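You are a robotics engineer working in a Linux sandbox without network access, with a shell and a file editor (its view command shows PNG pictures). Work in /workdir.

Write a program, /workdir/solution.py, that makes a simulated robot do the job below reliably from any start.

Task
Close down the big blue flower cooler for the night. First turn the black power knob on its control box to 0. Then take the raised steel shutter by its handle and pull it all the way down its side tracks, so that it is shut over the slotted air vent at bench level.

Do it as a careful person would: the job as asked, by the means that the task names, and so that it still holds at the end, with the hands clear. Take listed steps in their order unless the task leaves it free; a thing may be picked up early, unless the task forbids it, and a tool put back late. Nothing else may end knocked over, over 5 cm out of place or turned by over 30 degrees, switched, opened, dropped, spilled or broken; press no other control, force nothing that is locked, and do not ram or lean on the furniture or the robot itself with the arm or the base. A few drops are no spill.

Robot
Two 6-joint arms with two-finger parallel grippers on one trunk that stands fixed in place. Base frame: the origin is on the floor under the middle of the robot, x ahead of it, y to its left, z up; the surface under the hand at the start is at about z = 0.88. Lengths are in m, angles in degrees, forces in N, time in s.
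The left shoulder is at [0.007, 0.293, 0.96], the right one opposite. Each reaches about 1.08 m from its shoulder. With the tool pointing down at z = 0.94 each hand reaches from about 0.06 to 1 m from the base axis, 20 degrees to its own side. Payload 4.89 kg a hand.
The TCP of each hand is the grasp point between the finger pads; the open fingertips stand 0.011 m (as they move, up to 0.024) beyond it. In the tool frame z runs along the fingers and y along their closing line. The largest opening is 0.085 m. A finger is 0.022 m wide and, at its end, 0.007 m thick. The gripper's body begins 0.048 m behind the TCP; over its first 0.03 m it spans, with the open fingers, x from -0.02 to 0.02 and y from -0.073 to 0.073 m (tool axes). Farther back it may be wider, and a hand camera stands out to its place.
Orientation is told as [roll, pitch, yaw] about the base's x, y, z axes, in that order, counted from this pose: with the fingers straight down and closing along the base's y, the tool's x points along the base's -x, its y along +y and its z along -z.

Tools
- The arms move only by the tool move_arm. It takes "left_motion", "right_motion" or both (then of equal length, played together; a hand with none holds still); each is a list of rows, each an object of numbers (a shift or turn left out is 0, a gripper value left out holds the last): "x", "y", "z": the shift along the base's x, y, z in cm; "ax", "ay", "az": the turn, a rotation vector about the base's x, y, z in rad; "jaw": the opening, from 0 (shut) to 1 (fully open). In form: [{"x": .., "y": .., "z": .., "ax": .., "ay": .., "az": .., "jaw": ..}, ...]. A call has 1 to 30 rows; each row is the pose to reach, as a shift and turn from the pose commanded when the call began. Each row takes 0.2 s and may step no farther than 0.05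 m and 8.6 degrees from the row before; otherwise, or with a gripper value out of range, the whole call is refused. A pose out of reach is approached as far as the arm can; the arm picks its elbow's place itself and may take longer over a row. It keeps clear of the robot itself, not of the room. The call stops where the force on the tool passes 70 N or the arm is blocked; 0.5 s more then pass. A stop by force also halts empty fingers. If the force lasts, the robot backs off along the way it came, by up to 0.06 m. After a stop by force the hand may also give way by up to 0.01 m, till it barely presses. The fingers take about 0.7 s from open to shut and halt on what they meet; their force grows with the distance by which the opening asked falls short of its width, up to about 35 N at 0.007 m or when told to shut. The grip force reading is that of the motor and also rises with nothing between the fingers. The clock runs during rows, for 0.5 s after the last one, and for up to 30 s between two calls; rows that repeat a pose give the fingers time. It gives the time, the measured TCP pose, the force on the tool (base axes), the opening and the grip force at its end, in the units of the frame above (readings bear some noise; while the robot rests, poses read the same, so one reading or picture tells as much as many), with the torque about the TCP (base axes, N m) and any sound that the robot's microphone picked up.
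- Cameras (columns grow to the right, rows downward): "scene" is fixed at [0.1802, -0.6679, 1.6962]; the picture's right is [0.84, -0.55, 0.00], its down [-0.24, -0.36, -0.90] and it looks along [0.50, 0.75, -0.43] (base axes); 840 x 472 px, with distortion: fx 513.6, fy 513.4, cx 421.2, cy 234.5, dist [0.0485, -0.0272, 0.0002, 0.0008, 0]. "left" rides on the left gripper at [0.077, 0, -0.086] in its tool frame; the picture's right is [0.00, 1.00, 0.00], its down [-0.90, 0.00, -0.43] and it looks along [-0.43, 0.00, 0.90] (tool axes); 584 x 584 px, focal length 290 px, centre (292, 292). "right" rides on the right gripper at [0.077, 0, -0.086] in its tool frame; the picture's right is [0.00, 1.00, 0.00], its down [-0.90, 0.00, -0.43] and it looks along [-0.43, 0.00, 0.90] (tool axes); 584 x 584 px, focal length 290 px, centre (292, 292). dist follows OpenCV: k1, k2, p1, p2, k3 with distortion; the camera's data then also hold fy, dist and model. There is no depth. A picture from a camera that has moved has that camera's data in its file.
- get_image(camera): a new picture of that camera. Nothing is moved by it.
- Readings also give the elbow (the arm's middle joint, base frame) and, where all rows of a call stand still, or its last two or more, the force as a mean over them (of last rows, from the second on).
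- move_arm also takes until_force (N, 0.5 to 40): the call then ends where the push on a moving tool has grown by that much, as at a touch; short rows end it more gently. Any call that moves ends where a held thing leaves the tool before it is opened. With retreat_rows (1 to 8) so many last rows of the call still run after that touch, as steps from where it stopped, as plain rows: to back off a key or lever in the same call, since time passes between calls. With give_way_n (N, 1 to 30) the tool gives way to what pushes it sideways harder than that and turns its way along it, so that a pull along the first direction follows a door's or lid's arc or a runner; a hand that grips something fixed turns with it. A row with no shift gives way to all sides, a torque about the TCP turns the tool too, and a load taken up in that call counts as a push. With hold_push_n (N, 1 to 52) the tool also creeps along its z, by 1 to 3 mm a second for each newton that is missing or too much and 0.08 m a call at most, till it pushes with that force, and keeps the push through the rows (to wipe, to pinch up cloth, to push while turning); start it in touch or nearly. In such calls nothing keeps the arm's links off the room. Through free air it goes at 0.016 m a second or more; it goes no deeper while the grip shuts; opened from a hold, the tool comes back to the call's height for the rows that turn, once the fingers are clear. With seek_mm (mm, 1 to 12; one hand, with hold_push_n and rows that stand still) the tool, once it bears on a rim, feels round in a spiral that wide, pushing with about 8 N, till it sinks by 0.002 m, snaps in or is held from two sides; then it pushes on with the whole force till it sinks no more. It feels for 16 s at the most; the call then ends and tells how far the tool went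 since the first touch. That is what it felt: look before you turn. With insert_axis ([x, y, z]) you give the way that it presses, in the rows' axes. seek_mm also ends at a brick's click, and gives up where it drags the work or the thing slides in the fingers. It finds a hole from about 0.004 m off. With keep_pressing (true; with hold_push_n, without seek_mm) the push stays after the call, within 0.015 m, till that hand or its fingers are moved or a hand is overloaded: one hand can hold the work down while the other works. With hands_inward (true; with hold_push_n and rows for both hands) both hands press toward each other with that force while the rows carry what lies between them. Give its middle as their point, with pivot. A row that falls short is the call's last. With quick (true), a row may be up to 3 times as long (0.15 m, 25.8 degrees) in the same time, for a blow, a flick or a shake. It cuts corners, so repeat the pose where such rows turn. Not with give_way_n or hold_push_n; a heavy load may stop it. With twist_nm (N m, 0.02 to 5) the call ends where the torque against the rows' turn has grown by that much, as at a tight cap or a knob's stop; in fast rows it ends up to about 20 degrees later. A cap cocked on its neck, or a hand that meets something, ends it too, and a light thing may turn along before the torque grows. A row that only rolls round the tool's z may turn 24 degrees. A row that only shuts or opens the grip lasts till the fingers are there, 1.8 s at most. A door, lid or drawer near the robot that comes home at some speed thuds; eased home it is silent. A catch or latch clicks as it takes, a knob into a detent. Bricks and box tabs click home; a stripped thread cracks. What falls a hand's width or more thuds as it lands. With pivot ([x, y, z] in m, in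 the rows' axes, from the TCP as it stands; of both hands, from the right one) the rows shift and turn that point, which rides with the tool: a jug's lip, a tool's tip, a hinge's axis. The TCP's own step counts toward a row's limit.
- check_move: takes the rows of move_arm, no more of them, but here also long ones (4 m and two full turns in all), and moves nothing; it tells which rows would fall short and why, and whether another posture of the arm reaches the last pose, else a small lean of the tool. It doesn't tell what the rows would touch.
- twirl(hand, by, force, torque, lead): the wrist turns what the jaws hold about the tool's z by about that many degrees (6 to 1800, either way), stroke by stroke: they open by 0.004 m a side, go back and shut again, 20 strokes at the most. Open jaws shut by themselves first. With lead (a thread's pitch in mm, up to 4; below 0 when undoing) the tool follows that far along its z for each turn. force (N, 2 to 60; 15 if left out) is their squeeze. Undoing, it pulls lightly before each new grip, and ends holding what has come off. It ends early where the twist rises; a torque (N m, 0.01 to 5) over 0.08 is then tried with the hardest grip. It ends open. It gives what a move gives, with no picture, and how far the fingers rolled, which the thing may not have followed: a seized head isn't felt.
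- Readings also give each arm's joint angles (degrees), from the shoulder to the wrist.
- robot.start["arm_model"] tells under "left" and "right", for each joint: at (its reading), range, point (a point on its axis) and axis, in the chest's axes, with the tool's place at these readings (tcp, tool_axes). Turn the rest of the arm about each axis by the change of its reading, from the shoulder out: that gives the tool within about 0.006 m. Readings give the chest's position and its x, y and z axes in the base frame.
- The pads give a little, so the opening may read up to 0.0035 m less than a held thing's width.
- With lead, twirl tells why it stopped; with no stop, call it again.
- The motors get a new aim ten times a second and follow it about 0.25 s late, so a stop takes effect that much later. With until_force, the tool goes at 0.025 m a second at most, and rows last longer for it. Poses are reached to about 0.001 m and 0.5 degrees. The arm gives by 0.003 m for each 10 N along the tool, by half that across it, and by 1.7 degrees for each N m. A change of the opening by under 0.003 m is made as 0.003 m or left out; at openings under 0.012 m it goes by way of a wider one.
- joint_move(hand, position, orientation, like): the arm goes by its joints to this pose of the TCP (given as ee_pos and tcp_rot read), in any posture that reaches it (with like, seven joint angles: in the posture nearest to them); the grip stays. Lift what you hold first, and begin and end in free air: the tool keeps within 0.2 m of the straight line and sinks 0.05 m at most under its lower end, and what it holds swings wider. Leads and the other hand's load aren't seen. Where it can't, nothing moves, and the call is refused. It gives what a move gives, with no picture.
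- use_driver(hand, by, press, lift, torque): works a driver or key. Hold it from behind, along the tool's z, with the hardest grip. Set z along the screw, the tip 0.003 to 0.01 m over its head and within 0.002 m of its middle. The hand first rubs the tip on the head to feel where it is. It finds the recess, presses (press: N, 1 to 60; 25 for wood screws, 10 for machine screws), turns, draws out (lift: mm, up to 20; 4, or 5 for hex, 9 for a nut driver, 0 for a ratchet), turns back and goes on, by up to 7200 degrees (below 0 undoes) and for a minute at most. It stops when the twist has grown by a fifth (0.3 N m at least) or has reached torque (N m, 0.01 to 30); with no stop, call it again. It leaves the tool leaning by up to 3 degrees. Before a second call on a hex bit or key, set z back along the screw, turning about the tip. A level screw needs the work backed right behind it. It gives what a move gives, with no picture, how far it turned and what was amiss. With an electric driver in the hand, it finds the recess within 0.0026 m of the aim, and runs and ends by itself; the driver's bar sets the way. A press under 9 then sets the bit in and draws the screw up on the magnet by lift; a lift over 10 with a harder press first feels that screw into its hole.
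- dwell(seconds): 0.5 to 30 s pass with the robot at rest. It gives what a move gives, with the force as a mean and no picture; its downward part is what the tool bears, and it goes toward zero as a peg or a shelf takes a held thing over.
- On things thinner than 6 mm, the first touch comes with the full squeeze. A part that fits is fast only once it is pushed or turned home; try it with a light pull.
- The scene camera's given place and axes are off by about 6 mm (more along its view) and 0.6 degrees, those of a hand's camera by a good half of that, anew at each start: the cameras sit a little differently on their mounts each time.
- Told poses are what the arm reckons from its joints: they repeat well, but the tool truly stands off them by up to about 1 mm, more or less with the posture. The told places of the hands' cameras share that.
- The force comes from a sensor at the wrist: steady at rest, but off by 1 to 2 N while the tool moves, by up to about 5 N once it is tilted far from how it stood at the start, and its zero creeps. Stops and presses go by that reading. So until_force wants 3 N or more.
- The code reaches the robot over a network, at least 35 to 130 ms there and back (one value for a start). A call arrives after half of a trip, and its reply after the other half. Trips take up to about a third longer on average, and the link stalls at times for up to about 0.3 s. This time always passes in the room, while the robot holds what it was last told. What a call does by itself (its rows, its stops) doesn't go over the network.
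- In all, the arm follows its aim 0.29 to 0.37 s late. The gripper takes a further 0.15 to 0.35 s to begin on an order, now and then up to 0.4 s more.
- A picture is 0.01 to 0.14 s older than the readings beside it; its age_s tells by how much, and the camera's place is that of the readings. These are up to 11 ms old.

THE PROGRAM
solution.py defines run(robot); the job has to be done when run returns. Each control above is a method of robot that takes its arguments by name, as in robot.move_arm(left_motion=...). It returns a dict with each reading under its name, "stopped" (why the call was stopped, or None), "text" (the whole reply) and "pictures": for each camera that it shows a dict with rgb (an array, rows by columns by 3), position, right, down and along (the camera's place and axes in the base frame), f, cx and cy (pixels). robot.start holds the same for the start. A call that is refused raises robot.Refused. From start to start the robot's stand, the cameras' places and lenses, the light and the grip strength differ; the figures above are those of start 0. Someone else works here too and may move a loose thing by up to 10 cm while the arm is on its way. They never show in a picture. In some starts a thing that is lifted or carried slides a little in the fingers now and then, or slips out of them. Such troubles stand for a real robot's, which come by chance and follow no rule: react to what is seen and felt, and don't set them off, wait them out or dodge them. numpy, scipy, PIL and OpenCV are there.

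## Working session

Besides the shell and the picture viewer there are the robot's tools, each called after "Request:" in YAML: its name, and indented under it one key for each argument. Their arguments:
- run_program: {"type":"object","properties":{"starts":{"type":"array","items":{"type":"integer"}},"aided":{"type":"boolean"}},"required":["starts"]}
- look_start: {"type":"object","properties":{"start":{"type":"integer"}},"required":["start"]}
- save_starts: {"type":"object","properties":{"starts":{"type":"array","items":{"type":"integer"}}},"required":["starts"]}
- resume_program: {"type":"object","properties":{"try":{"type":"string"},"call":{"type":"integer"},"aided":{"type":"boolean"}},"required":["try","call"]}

Start 0 reads:
time_s: 0.0
left_ee_pos: [0.358, 0.1496, 1.4611]
left_tcp_rot: [0.0, 0.0, 0.0]
left_wrist_force: [0.0, 0.0, 0.0]
left_ft_torque: [0.0, 0.0, 0.0]
left_gripper_width: 0.0852
left_finger_force: 0.0
left_joint angles: [22.8, 7.5, 0.0, 27.4, 34.9, 90.0, 22.8]
left_elbow: [0.108, 0.392, 1.3809]
right_ee_pos: [0.3608, -0.1414, 1.4611]
right_tcp_rot: [0.0, -0.1, 0.0]
right_wrist_force: [0.0, 0.0, 0.0]
right_ft_torque: [0.0, 0.0, 0.0]
right_gripper_width: 0.0852
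right_finger_force: 0.2
right_joint angles: [23.7, 8.8, 0.0, 25.7, 34.5, 90.0, 23.7]
right_elbow: [0.1168, -0.3869, 1.3799]
chest position: [0.0001, 0.0, 0.9598]
chest axes: [[1.0, 0.0, 0.0], [0.0, 1.0, 0.0], [0.0, 0.0, 1.0]]
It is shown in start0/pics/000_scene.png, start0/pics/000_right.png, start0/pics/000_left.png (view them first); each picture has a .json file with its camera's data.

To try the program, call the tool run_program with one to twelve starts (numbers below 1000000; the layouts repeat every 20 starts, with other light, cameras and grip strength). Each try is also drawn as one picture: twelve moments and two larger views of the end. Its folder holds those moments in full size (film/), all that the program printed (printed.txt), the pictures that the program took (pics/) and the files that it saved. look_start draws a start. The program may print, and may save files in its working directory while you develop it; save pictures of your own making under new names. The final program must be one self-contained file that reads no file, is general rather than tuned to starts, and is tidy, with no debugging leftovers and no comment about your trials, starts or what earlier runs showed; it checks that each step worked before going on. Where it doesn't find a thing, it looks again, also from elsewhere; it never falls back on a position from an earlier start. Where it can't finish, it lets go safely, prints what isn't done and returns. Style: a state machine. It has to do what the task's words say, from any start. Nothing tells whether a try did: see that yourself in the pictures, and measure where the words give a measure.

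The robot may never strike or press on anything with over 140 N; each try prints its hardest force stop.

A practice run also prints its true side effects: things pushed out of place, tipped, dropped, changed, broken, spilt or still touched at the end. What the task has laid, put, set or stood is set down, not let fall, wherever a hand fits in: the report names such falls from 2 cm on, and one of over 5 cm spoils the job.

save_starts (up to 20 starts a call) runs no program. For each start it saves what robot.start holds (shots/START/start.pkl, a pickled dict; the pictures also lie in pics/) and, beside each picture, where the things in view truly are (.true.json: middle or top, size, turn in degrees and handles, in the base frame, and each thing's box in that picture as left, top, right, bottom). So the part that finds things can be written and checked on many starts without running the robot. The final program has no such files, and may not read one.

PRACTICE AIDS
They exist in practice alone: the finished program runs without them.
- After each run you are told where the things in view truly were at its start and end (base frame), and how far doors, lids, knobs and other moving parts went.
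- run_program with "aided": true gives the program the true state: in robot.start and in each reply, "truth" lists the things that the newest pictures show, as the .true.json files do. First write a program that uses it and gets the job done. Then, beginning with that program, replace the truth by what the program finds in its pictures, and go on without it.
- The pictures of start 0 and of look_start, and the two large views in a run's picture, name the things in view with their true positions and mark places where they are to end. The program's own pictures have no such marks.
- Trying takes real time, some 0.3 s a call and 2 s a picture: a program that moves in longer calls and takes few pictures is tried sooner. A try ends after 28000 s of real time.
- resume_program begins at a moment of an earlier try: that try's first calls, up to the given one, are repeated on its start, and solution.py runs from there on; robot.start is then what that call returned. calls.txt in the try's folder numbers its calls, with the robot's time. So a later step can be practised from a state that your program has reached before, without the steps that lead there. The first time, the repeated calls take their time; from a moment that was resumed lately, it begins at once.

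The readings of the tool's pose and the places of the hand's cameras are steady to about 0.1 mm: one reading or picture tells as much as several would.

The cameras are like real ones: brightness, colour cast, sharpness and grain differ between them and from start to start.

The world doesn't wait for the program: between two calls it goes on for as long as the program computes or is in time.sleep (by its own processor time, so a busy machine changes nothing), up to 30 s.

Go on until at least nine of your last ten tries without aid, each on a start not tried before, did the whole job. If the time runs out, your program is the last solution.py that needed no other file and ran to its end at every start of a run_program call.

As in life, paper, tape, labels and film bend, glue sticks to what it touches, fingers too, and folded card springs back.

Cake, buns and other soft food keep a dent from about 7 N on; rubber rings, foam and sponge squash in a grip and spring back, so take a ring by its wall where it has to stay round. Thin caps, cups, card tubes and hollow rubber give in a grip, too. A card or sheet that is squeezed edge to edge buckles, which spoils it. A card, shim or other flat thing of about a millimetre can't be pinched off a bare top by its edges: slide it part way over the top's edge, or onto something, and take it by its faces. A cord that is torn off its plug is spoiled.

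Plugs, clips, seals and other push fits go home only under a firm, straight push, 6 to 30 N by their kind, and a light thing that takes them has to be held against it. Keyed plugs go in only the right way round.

```bash
cd /workdir; ls -laR . | head -50; cat start0/pics/*.json
```

```text
.:
total 16
drwxr-xr-x  4 agent agent 4096 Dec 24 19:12 .
drwxr-xr-x 22 root  root  4096 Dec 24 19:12 ..
drwxr-xr-x  2 agent agent 4096 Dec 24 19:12 pics
drwxr-xr-x  3 agent agent 4096 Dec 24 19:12 start0

./pics:
total 8
drwxr-xr-x 2 agent agent 4096 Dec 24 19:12 .
drwxr-xr-x 4 agent agent 4096 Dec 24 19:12 ..

./start0:
total 12
drwxr-xr-x 3 agent agent 4096 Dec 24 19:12 .
drwxr-xr-x 4 agent agent 4096 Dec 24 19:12 ..
drwxr-xr-x 2 agent agent 4096 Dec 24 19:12 pics

./start0/pics:
total 1420
drwxr-xr-x 2 agent agent   4096 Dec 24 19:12 .
drwxr-xr-x 3 agent agent   4096 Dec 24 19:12 ..
-rw-r--r-- 1 agent agent    193 Jan  1  1970 000_left.json
-rw-r--r-- 1 agent agent 481162 Jan  1  1970 000_left.png
-rw-r--r-- 1 agent agent    198 Jan  1  1970 000_right.json
-rw-r--r-- 1 agent agent 470686 Jan  1  1970 000_right.png
-rw-r--r-- 1 agent agent    276 Jan  1  1970 000_scene.json
-rw-r--r-- 1 agent agent 478603 Jan  1  1970 000_scene.png
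{"position": [0.281, 0.1496, 1.5467], "right": [0.0013, 1.0, -0.0003], "down": [0.9019, -0.001, 0.432], "along": [0.432, -0.0007, -0.9019], "f": 290.2, "cx": 292.0, "cy": 292.0, "age_s": 0.038}{"position": [0.2842, -0.1418, 1.5463], "right": [0.0011, 1.0, -0.0005], "down": [0.9015, -0.0008, 0.4328], "along": [0.4328, -0.0009, -0.9015], "f": 290.2, "cx": 292.0, "cy": 292.0, "age_s": 0.047}{"position": [0.1802, -0.6679, 1.6962], "right": [0.8356, -0.5493, 0.0], "down": [-0.2373, -0.361, -0.9018], "along": [0.4954, 0.7536, -0.4321], "f": 513.6, "cx": 421.2, "cy": 234.5, "fy": 513.4, "dist": [0.0485, -0.0272, 0.0002, 0.0008, 0], "model": "radial", "age_s": 0.049}
```

View /workdir/start0/pics/000_scene.png

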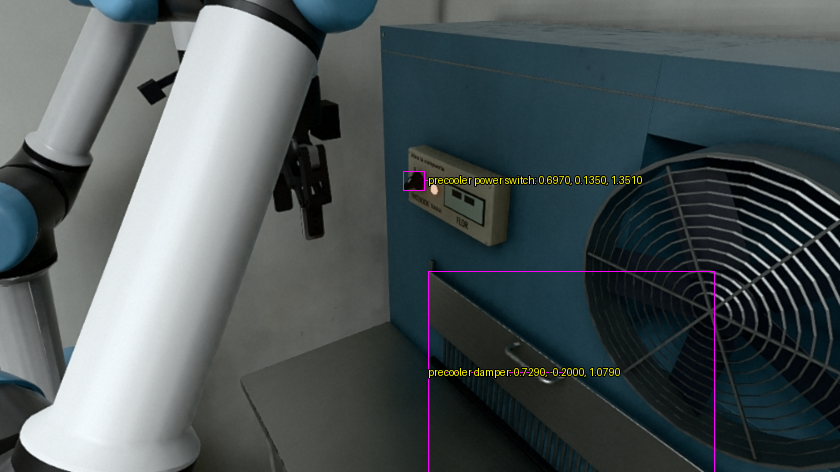

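View /workdir/start0/pics/000_right.png

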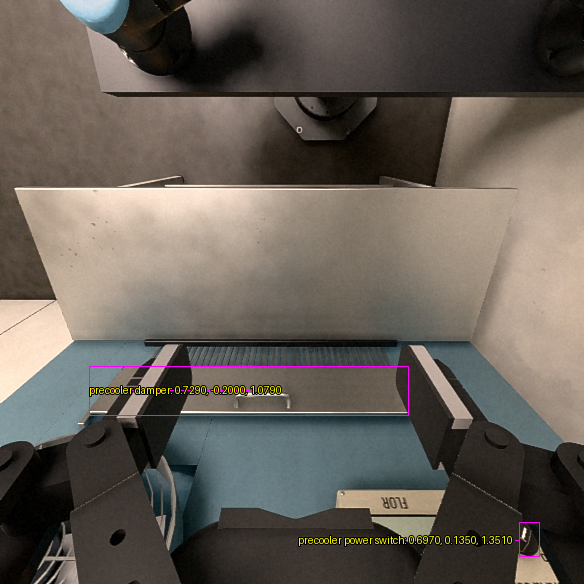

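View /workdir/start0/pics/000_left.png

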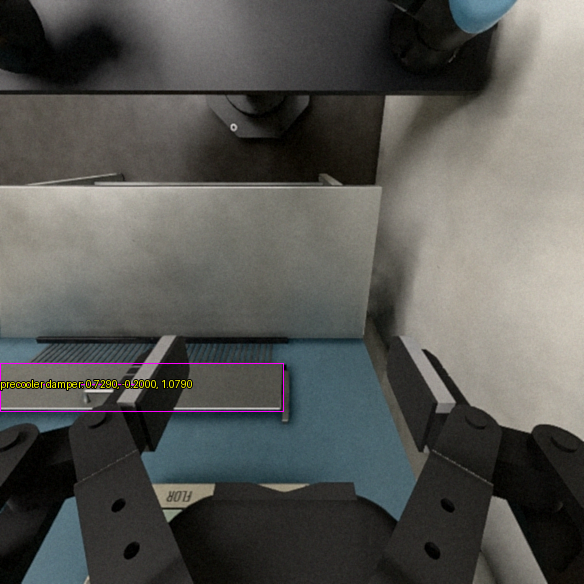

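Request:
save_starts:
  starts: [0,1,2,3,4,5,6,7,8,9,10,11,12,13,14,15,16,17,18,19]

```text
shots/0: start.pkl, pics/000_scene.true.json, pics/000_right.true.json, pics/000_left.true.json
shots/1: start.pkl, pics/000_scene.true.json, pics/000_right.true.json, pics/000_left.true.json
shots/2: start.pkl, pics/000_scene.true.json, pics/000_right.true.json, pics/000_left.true.json
shots/3: start.pkl, pics/000_scene.true.json, pics/000_right.true.json, pics/000_left.true.json
shots/4: start.pkl, pics/000_scene.true.json, pics/000_right.true.json, pics/000_left.true.json
shots/5: start.pkl, pics/000_scene.true.json, pics/000_right.true.json, pics/000_left.true.json
shots/6: start.pkl, pics/000_scene.true.json, pics/000_right.true.json, pics/000_left.true.json
shots/7: start.pkl, pics/000_scene.true.json, pics/000_right.true.json, pics/000_left.true.json
shots/8: start.pkl, pics/000_scene.true.json, pics/000_right.true.json, pics/000_left.true.json
shots/9: start.pkl, pics/000_scene.true.json, pics/000_right.true.json, pics/000_left.true.json
shots/10: start.pkl, pics/000_scene.true.json, pics/000_right.true.json, pics/000_left.true.json
shots/11: start.pkl, pics/000_scene.true.json, pics/000_right.true.json, pics/000_left.true.json
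shots/12: start.pkl, pics/000_scene.true.json, pics/000_right.true.json, pics/000_left.true.json
shots/13: start.pkl, pics/000_scene.true.json, pics/000_right.true.json, pics/000_left.true.json
shots/14: start.pkl, pics/000_scene.true.json, pics/000_right.true.json, pics/000_left.true.json
shots/15: start.pkl, pics/000_scene.true.json, pics/000_right.true.json, pics/000_left.true.json
shots/16: start.pkl, pics/000_scene.true.json, pics/000_right.true.json, pics/000_left.true.json
shots/17: start.pkl, pics/000_scene.true.json, pics/000_right.true.json, pics/000_left.true.json
shots/18: start.pkl, pics/000_scene.true.json, pics/000_right.true.json, pics/000_left.true.json
shots/19: start.pkl, pics/000_scene.true.json, pics/000_right.true.json, pics/000_left.true.json
```

```bash
cd /workdir; ls shots/0/pics; cat shots/0/pics/*.true.json; echo; python3 -c "
import pickle,json
s=pickle.load(open('shots/0/start.pkl','rb'))
for k,v in s.items():
    if k=='pictures':
        for c,p in v.items(): print(c,{a:(b if a!='rgb' else b.shape) for a,b in p.items()})
    else: print(k,repr(v))
for i in range(20):
    s=pickle.load(open(f'shots/{i}/start.pkl','rb'))
    print(i,s['left_ee_pos'],s['right_ee_pos'],s['pictures']['scene']['position'],s['pictures']['scene']['along'])
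    print('   ',open(f'shots/{i}/pics/000_scene.true.json').read())
"; nproc; python3 -c "import cv2,scipy,numpy;print(cv2.__version__,scipy.__version__,numpy.__version__)"
```

```text
000_left.json
000_left.png
000_left.true.json
000_right.json
000_right.png
000_right.true.json
000_scene.json
000_scene.png
000_scene.true.json
{"time_s": 0.0, "things": [{"name": "precooler power switch", "centre": [0.697, 0.135, 1.351], "handles": [[0.69, 0.135, 1.351]], "moves": "turns", "axis": [1.0, 0.0, 0.0], "pivot": [0.71, 0.135, 1.351], "now": 90.0, "shut_open": [0.0, 90.0]}, {"name": "precooler damper", "centre": [0.729, -0.2, 1.079], "handles": [[0.696, -0.2, 1.13]], "moves": "slides", "axis": [0.0, 0.0, 1.0], "now": 0.125, "shut_open": [0.0, 0.125], "box": [0, 363, 283, 411]}]}{"time_s": 0.0, "things": [{"name": "precooler power switch", "centre": [0.697, 0.135, 1.351], "handles": [[0.69, 0.135, 1.351]], "moves": "turns", "axis": [1.0, 0.0, 0.0], "pivot": [0.71, 0.135, 1.351], "now": 90.0, "shut_open": [0.0, 90.0], "box": [519, 522, 539, 556]}, {"name": "precooler damper", "centre": [0.729, -0.2, 1.079], "handles": [[0.696, -0.2, 1.13]], "moves": "slides", "axis": [0.0, 0.0, 1.0], "now": 0.125, "shut_open": [0.0, 0.125], "box": [89, 366, 408, 415]}]}{"time_s": 0.0, "things": [{"name": "precooler power switch", "centre": [0.697, 0.135, 1.351], "handles": [[0.69, 0.135, 1.351]], "moves": "turns", "axis": [1.0, 0.0, 0.0], "pivot": [0.71, 0.135, 1.351], "now": 90.0, "shut_open": [0.0, 90.0], "box": [403, 171, 424, 190]}, {"name": "precooler damper", "centre": [0.729, -0.2, 1.079], "handles": [[0.696, -0.2, 1.13]], "moves": "slides", "axis": [0.0, 0.0, 1.0], "now": 0.125, "shut_open": [0.0, 0.125], "box": [428, 271, 714, 477]}]}
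stopped None
text 'time_s: 0.0\nleft_ee_pos: [0.358, 0.1496, 1.4611]\nleft_tcp_rot: [0.0, 0.0, 0.0]\nleft_wrist_force: [0.0, 0.0, 0.0]\nleft_ft_torque: [0.0, 0.0, 0.0]\nleft_gripper_width: 0.0852\nleft_finger_force: 0.0\nleft_joint angles: [22.8, 7.5, 0.0, 27.4, 34.9, 90.0, 22.8]\nleft_elbow: [0.108, 0.392, 1.3809]\nright_ee_pos: [0.3608, -0.1414, 1.4611]\nright_tcp_rot: [0.0, -0.1, 0.0]\nright_wrist_force: [0.0, 0.0, 0.0]\nright_ft_torque: [0.0, 0.0, 0.0]\nright_gripper_width: 0.0852\nright_finger_force: 0.2\nright_joint angles: [23.7, 8.8, 0.0, 25.7, 34.5, 90.0, 23.7]\nright_elbow: [0.1168, -0.3869, 1.3799]\nchest position: [0.0001, 0.0, 0.9598]\nchest axes: [[1.0, 0.0, 0.0], [0.0, 1.0, 0.0], [0.0, 0.0, 1.0]]'
time_s 0.0
left_ee_pos [0.358, 0.1496, 1.4611]
left_tcp_rot [0.0, 0.0, 0.0]
left_wrist_force [0.0, 0.0, 0.0]
left_ft_torque [0.0, 0.0, 0.0]
left_gripper_width 0.0852
left_finger_force 0.0
left_joint angles [22.8, 7.5, 0.0, 27.4, 34.9, 90.0, 22.8]
left_elbow [0.108, 0.392, 1.3809]
right_ee_pos [0.3608, -0.1414, 1.4611]
right_tcp_rot [0.0, -0.1, 0.0]
right_wrist_force [0.0, 0.0, 0.0]
right_ft_torque [0.0, 0.0, 0.0]
right_gripper_width 0.0852
right_finger_force 0.2
right_joint angles [23.7, 8.8, 0.0, 25.7, 34.5, 90.0, 23.7]
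right_elbow [0.1168, -0.3869, 1.3799]
chest position [0.0001, 0.0, 0.9598]
chest axes [[1.0, 0.0, 0.0], [0.0, 1.0, 0.0], [0.0, 0.0, 1.0]]
scene {'position': array([ 0.1802, -0.6679,  1.6962]), 'right': array([ 0.8356, -0.5493,  0.    ]), 'down': array([-0.2373, -0.361 , -0.9018]), 'along': array([ 0.4954,  0.7536, -0.4321]), 'f': 513.6, 'cx': 421.2, 'cy': 234.5, 'fy': 513.4, 'dist': array([ 0.0485, -0.0272,  0.0002,  0.0008,  0.    ]), 'model': 'radial', 'age_s': 0.049, 'rgb': (472, 840, 3)}
right {'position': array([ 0.2842, -0.1418,  1.5463]), 'right': array([ 1.1e-03,  1.0e+00, -5.0e-04]), 'down': array([ 9.015e-01, -8.000e-04,  4.328e-01]), 'along': array([ 4.328e-01, -9.000e-04, -9.015e-01]), 'f': 290.2, 'cx': 292.0, 'cy': 292.0, 'age_s': 0.047, 'rgb': (584, 584, 3)}
left {'position': array([0.281 , 0.1496, 1.5467]), 'right': array([ 1.3e-03,  1.0e+00, -3.0e-04]), 'down': array([ 0.9019, -0.001 ,  0.432 ]), 'along': array([ 4.320e-01, -7.000e-04, -9.019e-01]), 'f': 290.2, 'cx': 292.0, 'cy': 292.0, 'age_s': 0.038, 'rgb': (584, 584, 3)}
arm_model {'left': {'at': [22.77, 7.51, 0.0, 27.36, 34.86, 90.0, 22.78], 'range': [[-170.0, 170.0], [-95.0, 112.0], [0.0, 0.0], [2.0, 164.0], [-66.0, 273.0], [-170.0, 170.0], [-175.0, 175.0]], 'point': [[0.06, 0.42, 0.0], [0.0066, 0.2928, 0.0], [0.0066, 0.2928, 0.0], [0.1085, 0.3921, 0.4214], [0.3151, 0.3053, 0.743], [0.2659, 0.1882, 0.743], [0.3581, 0.1495, 0.643]], 'axis': [[0.0, 0.0, -1.0], [0.3871, 0.9221, 0.0], [0.0, 0.0, 0.0], [0.3871, 0.9221, 0.0], [-0.3871, -0.9221, 0.0], [0.9221, -0.3871, 0.0], [0.0, 0.0, 1.0]], 'slides': [False, False, False, False, False, False, False], 'tcp': [0.3581, 0.1495, 0.501], 'tool_axes': [[-1.0, -0.0001, 0.0], [-0.0001, 1.0, 0.0], [0.0, 0.0, -1.0]]}, 'right': {'at': [23.73, 8.81, 0.0, 25.69, 34.55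, 90.04, 23.72], 'range': [[-170.0, 170.0], [-95.0, 112.0], [0.0, 0.0], [2.0, 164.0], [-66.0, 273.0], [-170.0, 170.0], [-175.0, 175.0]], 'point': [[0.06, -0.42, 0.0], [0.0045, -0.2937, 0.0], [0.0045, -0.2937, 0.0], [0.1168, -0.3874, 0.42], [0.3201, -0.298, 0.743], [0.269, -0.1818, 0.743], [0.3606, -0.1416, 0.6431]], 'axis': [[0.0, 0.0, 1.0], [-0.4024, 0.9155, 0.0], [0.0, 0.0, 0.0], [-0.4024, 0.9155, 0.0], [0.4024, -0.9155, 0.0], [-0.9155, -0.4024, -0.0007], [0.0009, -0.0003, -1.0]], 'slides': [False, False, False, False, False, False, False], 'tcp': [0.3608, -0.1416, 0.501], 'tool_axes': [[-1.0, -0.0001, -0.0009], [-0.0001, 1.0, -0.0003], [0.0009, -0.0003, -1.0]]}}
0 [0.358, 0.1496, 1.4611] [0.3608, -0.1414, 1.4611] [ 0.1802 -0.6679  1.6962] [ 0.4954  0.7536 -0.4321]
    {"time_s": 0.0, "things": [{"name": "precooler power switch", "centre": [0.697, 0.135, 1.351], "handles": [[0.69, 0.135, 1.351]], "moves": "turns", "axis": [1.0, 0.0, 0.0], "pivot": [0.71, 0.135, 1.351], "now": 90.0, "shut_open": [0.0, 90.0], "box": [403, 171, 424, 190]}, {"name": "precooler damper", "centre": [0.729, -0.2, 1.079], "handles": [[0.696, -0.2, 1.13]], "moves": "slides", "axis": [0.0, 0.0, 1.0], "now": 0.125, "shut_open": [0.0, 0.125], "box": [428, 271, 714, 477]}]}
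1 [0.3242, 0.2135, 1.461] [0.3693, -0.1191, 1.4608] [ 0.3956 -0.5243  1.8696] [ 0.2945  0.7172 -0.6316]
    {"time_s": 0.0, "things": [{"name": "precooler power switch", "centre": [0.697, 0.235, 1.351], "handles": [[0.69, 0.235, 1.351]], "moves": "turns", "axis": [1.0, 0.0, 0.0], "pivot": [0.71, 0.235, 1.351], "now": 90.0, "shut_open": [0.0, 90.0], "box": [402, 166, 422, 186]}, {"name": "precooler damper", "centre": [0.729, -0.1, 1.079], "handles": [[0.696, -0.1, 1.13]], "moves": "slides", "axis": [0.0, 0.0, 1.0], "now": 0.125, "shut_open": [0.0, 0.125], "box": [426, 254, 566, 475]}, {"name": "precooler fan", "centre": [0.725, -0.35, 1.38], "moves": "turns", "axis": [-1.0, 0.0, 0.0], "pivot": [0.725, -0.35, 1.38], "now": 49186.9, "shut_open": [0.0, 360.0], "box": [557, 283, 717, 477]}]}
2 [0.3416, 0.1849, 1.4608] [0.357, -0.1523, 1.4606] [ 0.4242 -0.5636  1.8829] [ 0.1649  0.7372 -0.6552]
    {"time_s": 0.0, "things": [{"name": "precooler power switch", "centre": [0.697, 0.185, 1.351], "handles": [[0.69, 0.185, 1.351]], "moves": "turns", "axis": [1.0, 0.0, 0.0], "pivot": [0.71, 0.185, 1.351], "now": 90.0, "shut_open": [0.0, 90.0], "box": [467, 161, 486, 180]}, {"name": "precooler damper", "centre": [0.729, -0.15, 1.079], "handles": [[0.696, -0.15, 1.13]], "moves": "slides", "axis": [0.0, 0.0, 1.0], "now": 0.125, "shut_open": [0.0, 0.125], "box": [479, 247, 585, 476]}]}
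3 [0.3689, 0.1198, 1.4608] [0.3592, -0.1463, 1.4608] [ 0.3293 -0.9143  2.0531] [ 0.255   0.7509 -0.6091]
    {"time_s": 0.0, "things": [{"name": "precooler power switch", "centre": [0.697, 0.135, 1.351], "handles": [[0.69, 0.135, 1.351]], "moves": "turns", "axis": [1.0, 0.0, 0.0], "pivot": [0.71, 0.135, 1.351], "now": 90.0, "shut_open": [0.0, 90.0], "box": [416, 169, 435, 187]}, {"name": "precooler damper", "centre": [0.729, -0.2, 1.079], "handles": [[0.696, -0.2, 1.13]], "moves": "slides", "axis": [0.0, 0.0, 1.0], "now": 0.125, "shut_open": [0.0, 0.125], "box": [437, 253, 563, 474]}]}
4 [0.3493, 0.1701, 1.4612] [0.378, -0.0878, 1.4607] [ 0.3467 -1.2978  2.0786] [ 0.1687  0.86   -0.4815]
    {"time_s": 0.0, "things": [{"name": "precooler power switch", "centre": [0.697, 0.235, 1.351], "handles": [[0.69, 0.235, 1.351]], "moves": "turns", "axis": [1.0, 0.0, 0.0], "pivot": [0.71, 0.235, 1.351], "now": 90.0, "shut_open": [0.0, 90.0], "box": [429, 186, 442, 200]}, {"name": "precooler damper", "centre": [0.729, -0.1, 1.079], "handles": [[0.696, -0.1, 1.13]], "moves": "slides", "axis": [0.0, 0.0, 1.0], "now": 0.125, "shut_open": [0.0, 0.125], "box": [444, 259, 524, 474]}, {"name": "precooler fan", "centre": [0.725, -0.35, 1.38], "moves": "turns", "axis": [-1.0, 0.0, 0.0], "pivot": [0.725, -0.35, 1.38], "now": 50026.9, "shut_open": [0.0, 360.0], "box": [489, 229, 531, 379]}]}
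5 [0.3578, 0.152, 1.4604] [0.3602, -0.1431, 1.4609] [ 0.2474 -1.3344  2.0653] [ 0.238   0.8491 -0.4715]
    {"time_s": 0.0, "things": [{"name": "precooler power switch", "centre": [0.697, 0.185, 1.351], "handles": [[0.69, 0.185, 1.351]], "moves": "turns", "axis": [1.0, 0.0, 0.0], "pivot": [0.71, 0.185, 1.351], "now": 90.0, "shut_open": [0.0, 90.0], "box": [426, 183, 440, 197]}, {"name": "precooler damper", "centre": [0.729, -0.15, 1.079], "handles": [[0.696, -0.15, 1.13]], "moves": "slides", "axis": [0.0, 0.0, 1.0], "now": 0.125, "shut_open": [0.0, 0.125], "box": [442, 254, 542, 459]}]}
6 [0.3564, 0.1536, 1.461] [0.3509, -0.1664, 1.461] [ 0.3685 -0.786   2.1905] [ 0.1591  0.6709 -0.7242]
    {"time_s": 0.0, "things": [{"name": "precooler power switch", "centre": [0.697, 0.135, 1.351], "handles": [[0.69, 0.135, 1.351]], "moves": "turns", "axis": [1.0, 0.0, 0.0], "pivot": [0.71, 0.135, 1.351], "now": 90.0, "shut_open": [0.0, 90.0], "box": [466, 158, 485, 177]}, {"name": "precooler damper", "centre": [0.729, -0.2, 1.079], "handles": [[0.696, -0.2, 1.13]], "moves": "slides", "axis": [0.0, 0.0, 1.0], "now": 0.125, "shut_open": [0.0, 0.125], "box": [481, 238, 578, 474]}]}
7 [0.3468, 0.1729, 1.4607] [0.3664, -0.1277, 1.4611] [ 0.576  -0.5605  1.8436] [-0.0872  0.7675 -0.6351]
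    {"time_s": 0.0, "things": [{"name": "precooler power switch", "centre": [0.697, 0.235, 1.351], "handles": [[0.69, 0.235, 1.351]], "moves": "turns", "axis": [1.0, 0.0, 0.0], "pivot": [0.71, 0.235, 1.351], "now": 90.0, "shut_open": [0.0, 90.0], "box": [514, 169, 531, 187]}, {"name": "precooler damper", "centre": [0.729, -0.1, 1.079], "handles": [[0.696, -0.1, 1.13]], "moves": "slides", "axis": [0.0, 0.0, 1.0], "now": 0.125, "shut_open": [0.0, 0.125], "box": [514, 255, 538, 473]}, {"name": "precooler fan", "centre": [0.725, -0.35, 1.38], "moves": "turns", "axis": [-1.0, 0.0, 0.0], "pivot": [0.725, -0.35, 1.38], "now": 49306.9, "shut_open": [0.0, 360.0], "box": [551, 319, 608, 474]}]}
8 [0.3648, 0.1338, 1.4603] [0.365, -0.1321, 1.4605] [ 0.5473 -0.5346  1.9185] [-0.0374  0.6982 -0.715 ]
    {"time_s": 0.0, "things": [{"name": "precooler power switch", "centre": [0.697, 0.185, 1.351], "handles": [[0.69, 0.185, 1.351]], "moves": "turns", "axis": [1.0, 0.0, 0.0], "pivot": [0.71, 0.185, 1.351], "now": 90.0, "shut_open": [0.0, 90.0], "box": [508, 169, 526, 189]}, {"name": "precooler damper", "centre": [0.729, -0.15, 1.079], "handles": [[0.696, -0.15, 1.13]], "moves": "slides", "axis": [0.0, 0.0, 1.0], "now": 0.125, "shut_open": [0.0, 0.125], "box": [510, 253, 541, 475]}]}
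9 [0.3574, 0.1512, 1.4609] [0.343, -0.181, 1.4608] [ 0.5696 -0.6933  1.7911] [-0.081   0.8083 -0.5831]
    {"time_s": 0.0, "things": [{"name": "precooler power switch", "centre": [0.697, 0.135, 1.351], "handles": [[0.69, 0.135, 1.351]], "moves": "turns", "axis": [1.0, 0.0, 0.0], "pivot": [0.71, 0.135, 1.351], "now": 90.0, "shut_open": [0.0, 90.0], "box": [518, 166, 535, 184]}, {"name": "precooler damper", "centre": [0.729, -0.2, 1.079], "handles": [[0.696, -0.2, 1.13]], "moves": "slides", "axis": [0.0, 0.0, 1.0], "now": 0.125, "shut_open": [0.0, 0.125], "box": [520, 255, 548, 473]}]}
10 [0.3493, 0.1686, 1.4609] [0.3731, -0.1081, 1.4609] [ 0.5672 -0.6124  1.7776] [-0.06    0.8246 -0.5625]
    {"time_s": 0.0, "things": [{"name": "precooler power switch", "centre": [0.697, 0.235, 1.351], "handles": [[0.69, 0.235, 1.351]], "moves": "turns", "axis": [1.0, 0.0, 0.0], "pivot": [0.71, 0.235, 1.351], "now": 90.0, "shut_open": [0.0, 90.0], "box": [499, 172, 516, 191]}, {"name": "precooler damper", "centre": [0.729, -0.1, 1.079], "handles": [[0.696, -0.1, 1.13]], "moves": "slides", "axis": [0.0, 0.0, 1.0], "now": 0.125, "shut_open": [0.0, 0.125], "box": [505, 262, 533, 473]}, {"name": "precooler fan", "centre": [0.725, -0.35, 1.38], "moves": "turns", "axis": [-1.0, 0.0, 0.0], "pivot": [0.725, -0.35, 1.38], "now": 49606.9, "shut_open": [0.0, 360.0], "box": [547, 281, 629, 474]}]}
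11 [0.357, 0.153, 1.4606] [0.361, -0.1411, 1.4609] [ 0.3269 -0.7151  2.203 ] [ 0.1669  0.6604 -0.7321]
    {"time_s": 0.0, "things": [{"name": "precooler power switch", "centre": [0.697, 0.185, 1.351], "handles": [[0.69, 0.185, 1.351]], "moves": "turns", "axis": [1.0, 0.0, 0.0], "pivot": [0.71, 0.185, 1.351], "now": 90.0, "shut_open": [0.0, 90.0], "box": [473, 166, 491, 186]}, {"name": "precooler damper", "centre": [0.729, -0.15, 1.079], "handles": [[0.696, -0.15, 1.13]], "moves": "slides", "axis": [0.0, 0.0, 1.0], "now": 0.125, "shut_open": [0.0, 0.125], "box": [485, 243, 589, 474]}]}
12 [0.3583, 0.1507, 1.4614] [0.367, -0.1259, 1.4608] [ 0.5632 -0.5743  1.8795] [-0.0575  0.7369 -0.6736]
    {"time_s": 0.0, "things": [{"name": "precooler power switch", "centre": [0.697, 0.185, 1.351], "handles": [[0.69, 0.185, 1.351]], "moves": "turns", "axis": [1.0, 0.0, 0.0], "pivot": [0.71, 0.185, 1.351], "now": 90.0, "shut_open": [0.0, 90.0], "box": [508, 166, 525, 185]}, {"name": "precooler damper", "centre": [0.729, -0.15, 1.079], "handles": [[0.696, -0.15, 1.13]], "moves": "slides", "axis": [0.0, 0.0, 1.0], "now": 0.125, "shut_open": [0.0, 0.125], "box": [511, 251, 539, 475]}]}
13 [0.3477, 0.1732, 1.4611] [0.3584, -0.1467, 1.461] [0.3499 0.4828 1.9596] [ 0.3015 -0.5873 -0.7511]
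    {"time_s": 0.0, "things": [{"name": "precooler power switch", "centre": [0.697, 0.185, 1.351], "handles": [[0.69, 0.185, 1.351]], "moves": "turns", "axis": [1.0, 0.0, 0.0], "pivot": [0.71, 0.185, 1.351], "now": 90.0, "shut_open": [0.0, 90.0], "box": [256, 284, 293, 324]}, {"name": "precooler damper", "centre": [0.729, -0.15, 1.079], "handles": [[0.696, -0.15, 1.13]], "moves": "slides", "axis": [0.0, 0.0, 1.0], "now": 0.125, "shut_open": [0.0, 0.125], "box": [282, 120, 470, 416]}]}
14 [0.3582, 0.15, 1.4614] [0.371, -0.1111, 1.461] [ 0.2952 -0.9113  1.9883] [ 0.2866  0.7809 -0.5551]
    {"time_s": 0.0, "things": [{"name": "precooler power switch", "centre": [0.697, 0.185, 1.351], "handles": [[0.69, 0.185, 1.351]], "moves": "turns", "axis": [1.0, 0.0, 0.0], "pivot": [0.71, 0.185, 1.351], "now": 90.0, "shut_open": [0.0, 90.0], "box": [411, 163, 429, 181]}, {"name": "precooler damper", "centre": [0.729, -0.15, 1.079], "handles": [[0.696, -0.15, 1.13]], "moves": "slides", "axis": [0.0, 0.0, 1.0], "now": 0.125, "shut_open": [0.0, 0.125], "box": [433, 251, 585, 474]}]}
15 [0.3583, 0.1484, 1.4608] [0.3508, -0.1661, 1.4604] [ 0.4243 -0.5325  1.9142] [ 0.2585  0.6843 -0.6818]
    {"time_s": 0.0, "things": [{"name": "precooler power switch", "centre": [0.697, 0.185, 1.351], "handles": [[0.69, 0.185, 1.351]], "moves": "turns", "axis": [1.0, 0.0, 0.0], "pivot": [0.71, 0.185, 1.351], "now": 90.0, "shut_open": [0.0, 90.0], "box": [411, 167, 431, 186]}, {"name": "precooler damper", "centre": [0.729, -0.15, 1.079], "handles": [[0.696, -0.15, 1.13]], "moves": "slides", "axis": [0.0, 0.0, 1.0], "now": 0.125, "shut_open": [0.0, 0.125], "box": [434, 252, 558, 475]}, {"name": "precooler fan", "centre": [0.725, -0.4, 1.38], "moves": "turns", "axis": [-1.0, 0.0, 0.0], "pivot": [0.725, -0.4,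 1.38], "now": 49186.9, "shut_open": [0.0, 360.0], "box": [562, 321, 710, 477]}]}
16 [0.3582, 0.1492, 1.4605] [0.3484, -0.17, 1.4606] [ 0.5446 -0.5165  1.9364] [-0.0562  0.6748 -0.7359]
    {"time_s": 0.0, "things": [{"name": "precooler power switch", "centre": [0.697, 0.185, 1.351], "handles": [[0.69, 0.185, 1.351]], "moves": "turns", "axis": [1.0, 0.0, 0.0], "pivot": [0.71, 0.185, 1.351], "now": 90.0, "shut_open": [0.0, 90.0], "box": [523, 171, 541, 190]}, {"name": "precooler damper", "centre": [0.729, -0.15, 1.079], "handles": [[0.696, -0.15, 1.13]], "moves": "slides", "axis": [0.0, 0.0, 1.0], "now": 0.125, "shut_open": [0.0, 0.125], "box": [519, 252, 547, 475]}, {"name": "precooler fan", "centre": [0.725, -0.4, 1.38], "moves": "turns", "axis": [-1.0, 0.0, 0.0], "pivot": [0.725, -0.4, 1.38], "now": 49186.9, "shut_open": [0.0, 360.0], "box": [561, 378, 624, 476]}]}
17 [0.3611, 0.1434, 1.461] [0.3622, -0.1402, 1.46] [ 0.5504 -0.5509  1.9033] [-0.0457  0.7138 -0.6988]
    {"time_s": 0.0, "things": [{"name": "precooler power switch", "centre": [0.697, 0.185, 1.351], "handles": [[0.69, 0.185, 1.351]], "moves": "turns", "axis": [1.0, 0.0, 0.0], "pivot": [0.71, 0.185, 1.351], "now": 90.0, "shut_open": [0.0, 90.0], "box": [512, 172, 530, 192]}, {"name": "precooler damper", "centre": [0.729, -0.15, 1.079], "handles": [[0.696, -0.15, 1.13]], "moves": "slides", "axis": [0.0, 0.0, 1.0], "now": 0.125, "shut_open": [0.0, 0.125], "box": [512, 256, 543, 475]}]}
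18 [0.3657, 0.1292, 1.4607] [0.3514, -0.1657, 1.4609] [ 0.5507 -0.5612  1.8952] [-0.06    0.7211 -0.6903]
    {"time_s": 0.0, "things": [{"name": "precooler power switch", "centre": [0.697, 0.185, 1.351], "handles": [[0.69, 0.185, 1.351]], "moves": "turns", "axis": [1.0, 0.0, 0.0], "pivot": [0.71, 0.185, 1.351], "now": 90.0, "shut_open": [0.0, 90.0], "box": [525, 174, 544, 193]}, {"name": "precooler damper", "centre": [0.729, -0.15, 1.079], "handles": [[0.696, -0.15, 1.13]], "moves": "slides", "axis": [0.0, 0.0, 1.0], "now": 0.125, "shut_open": [0.0, 0.125], "box": [526, 259, 557, 476]}, {"name": "precooler fan", "centre": [0.725, -0.4, 1.38], "moves": "turns", "axis": [-1.0, 0.0, 0.0], "pivot": [0.725, -0.4, 1.38], "now": 49426.9, "shut_open": [0.0, 360.0], "box": [581, 370, 649, 477]}]}
19 [0.3404, 0.186, 1.4608] [0.3725, -0.1053, 1.4609] [ 0.4625 -0.4709  1.9678] [ 0.1154  0.6463 -0.7544]
    {"time_s": 0.0, "things": [{"name": "precooler power switch", "centre": [0.697, 0.185, 1.351], "handles": [[0.69, 0.185, 1.351]], "moves": "turns", "axis": [1.0, 0.0, 0.0], "pivot": [0.71, 0.185, 1.351], "now": 90.0, "shut_open": [0.0, 90.0], "box": [477, 167, 497, 187]}, {"name": "precooler damper", "centre": [0.729, -0.15, 1.079], "handles": [[0.696, -0.15, 1.13]], "moves": "slides", "axis": [0.0, 0.0, 1.0], "now": 0.125, "shut_open": [0.0, 0.125], "box": [488, 248, 573, 475]}]}
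2
4.12.0 1.16.1 2.3.5
```

```bash
cd /workdir; mkdir -p dev; python3 -c "
import pickle,numpy as np,cv2
for cam,sc,nc in (('scene',0.57,4),('left',0.65,5),('right',0.65,5)):
    ims=[]
    for i in range(20):
        s=pickle.load(open(f'shots/{i}/start.pkl','rb'))
        im=np.ascontiguousarray(s['pictures'][cam]['rgb'][:,:,::-1])
        im=cv2.resize(im,(480,270) if cam=='scene' else (380,380),interpolation=cv2.INTER_AREA)
        cv2.putText(im,str(i),(5,20),0,0.7,(0,255,255),2)
        ims.append(im)
    cv2.imwrite(f'dev/all_{cam}.png',np.vstack([np.hstack(ims[j:j+nc]) for j in range(0,20,nc)]))
"
```

```text
(no output)
```

View /workdir/dev/all_scene.png

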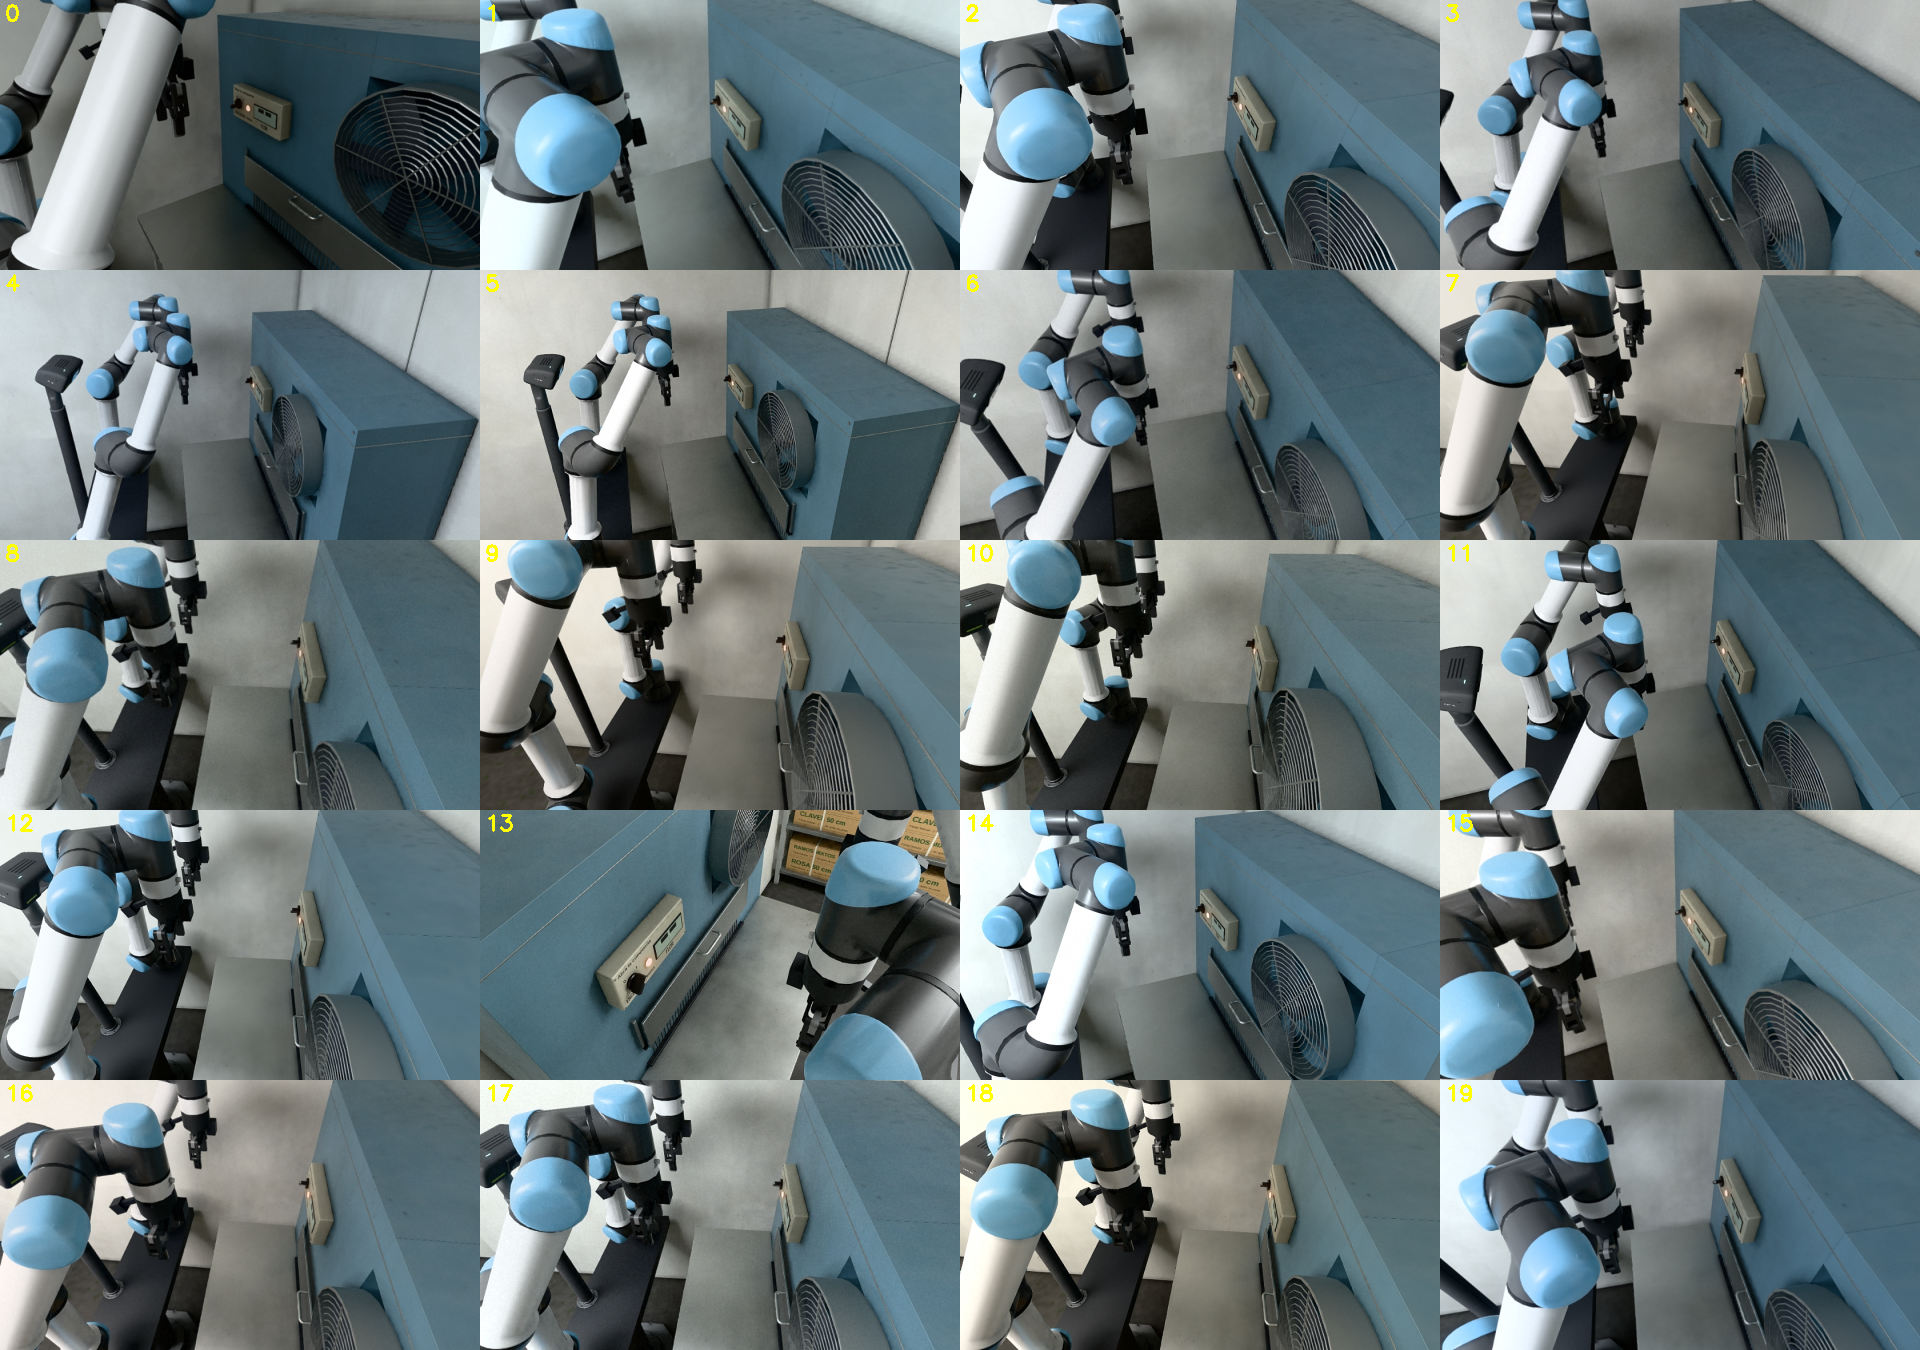

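```bash
cd /workdir; python3 -c "
import cv2,numpy as np
a=cv2.imread('shots/13/pics/000_scene.png')[130:370,180:400]
b=cv2.imread('shots/0/pics/000_scene.png')[130:260,390:520]
a=cv2.resize(a,(770,840),interpolation=cv2.INTER_CUBIC)
b=cv2.resize(b,(840,840),interpolation=cv2.INTER_CUBIC)
b=np.clip(b*2.0,0,255).astype('uint8')
cv2.imwrite('dev/z.png',np.hstack([a,b]))
"
```

```text
(no output)
```

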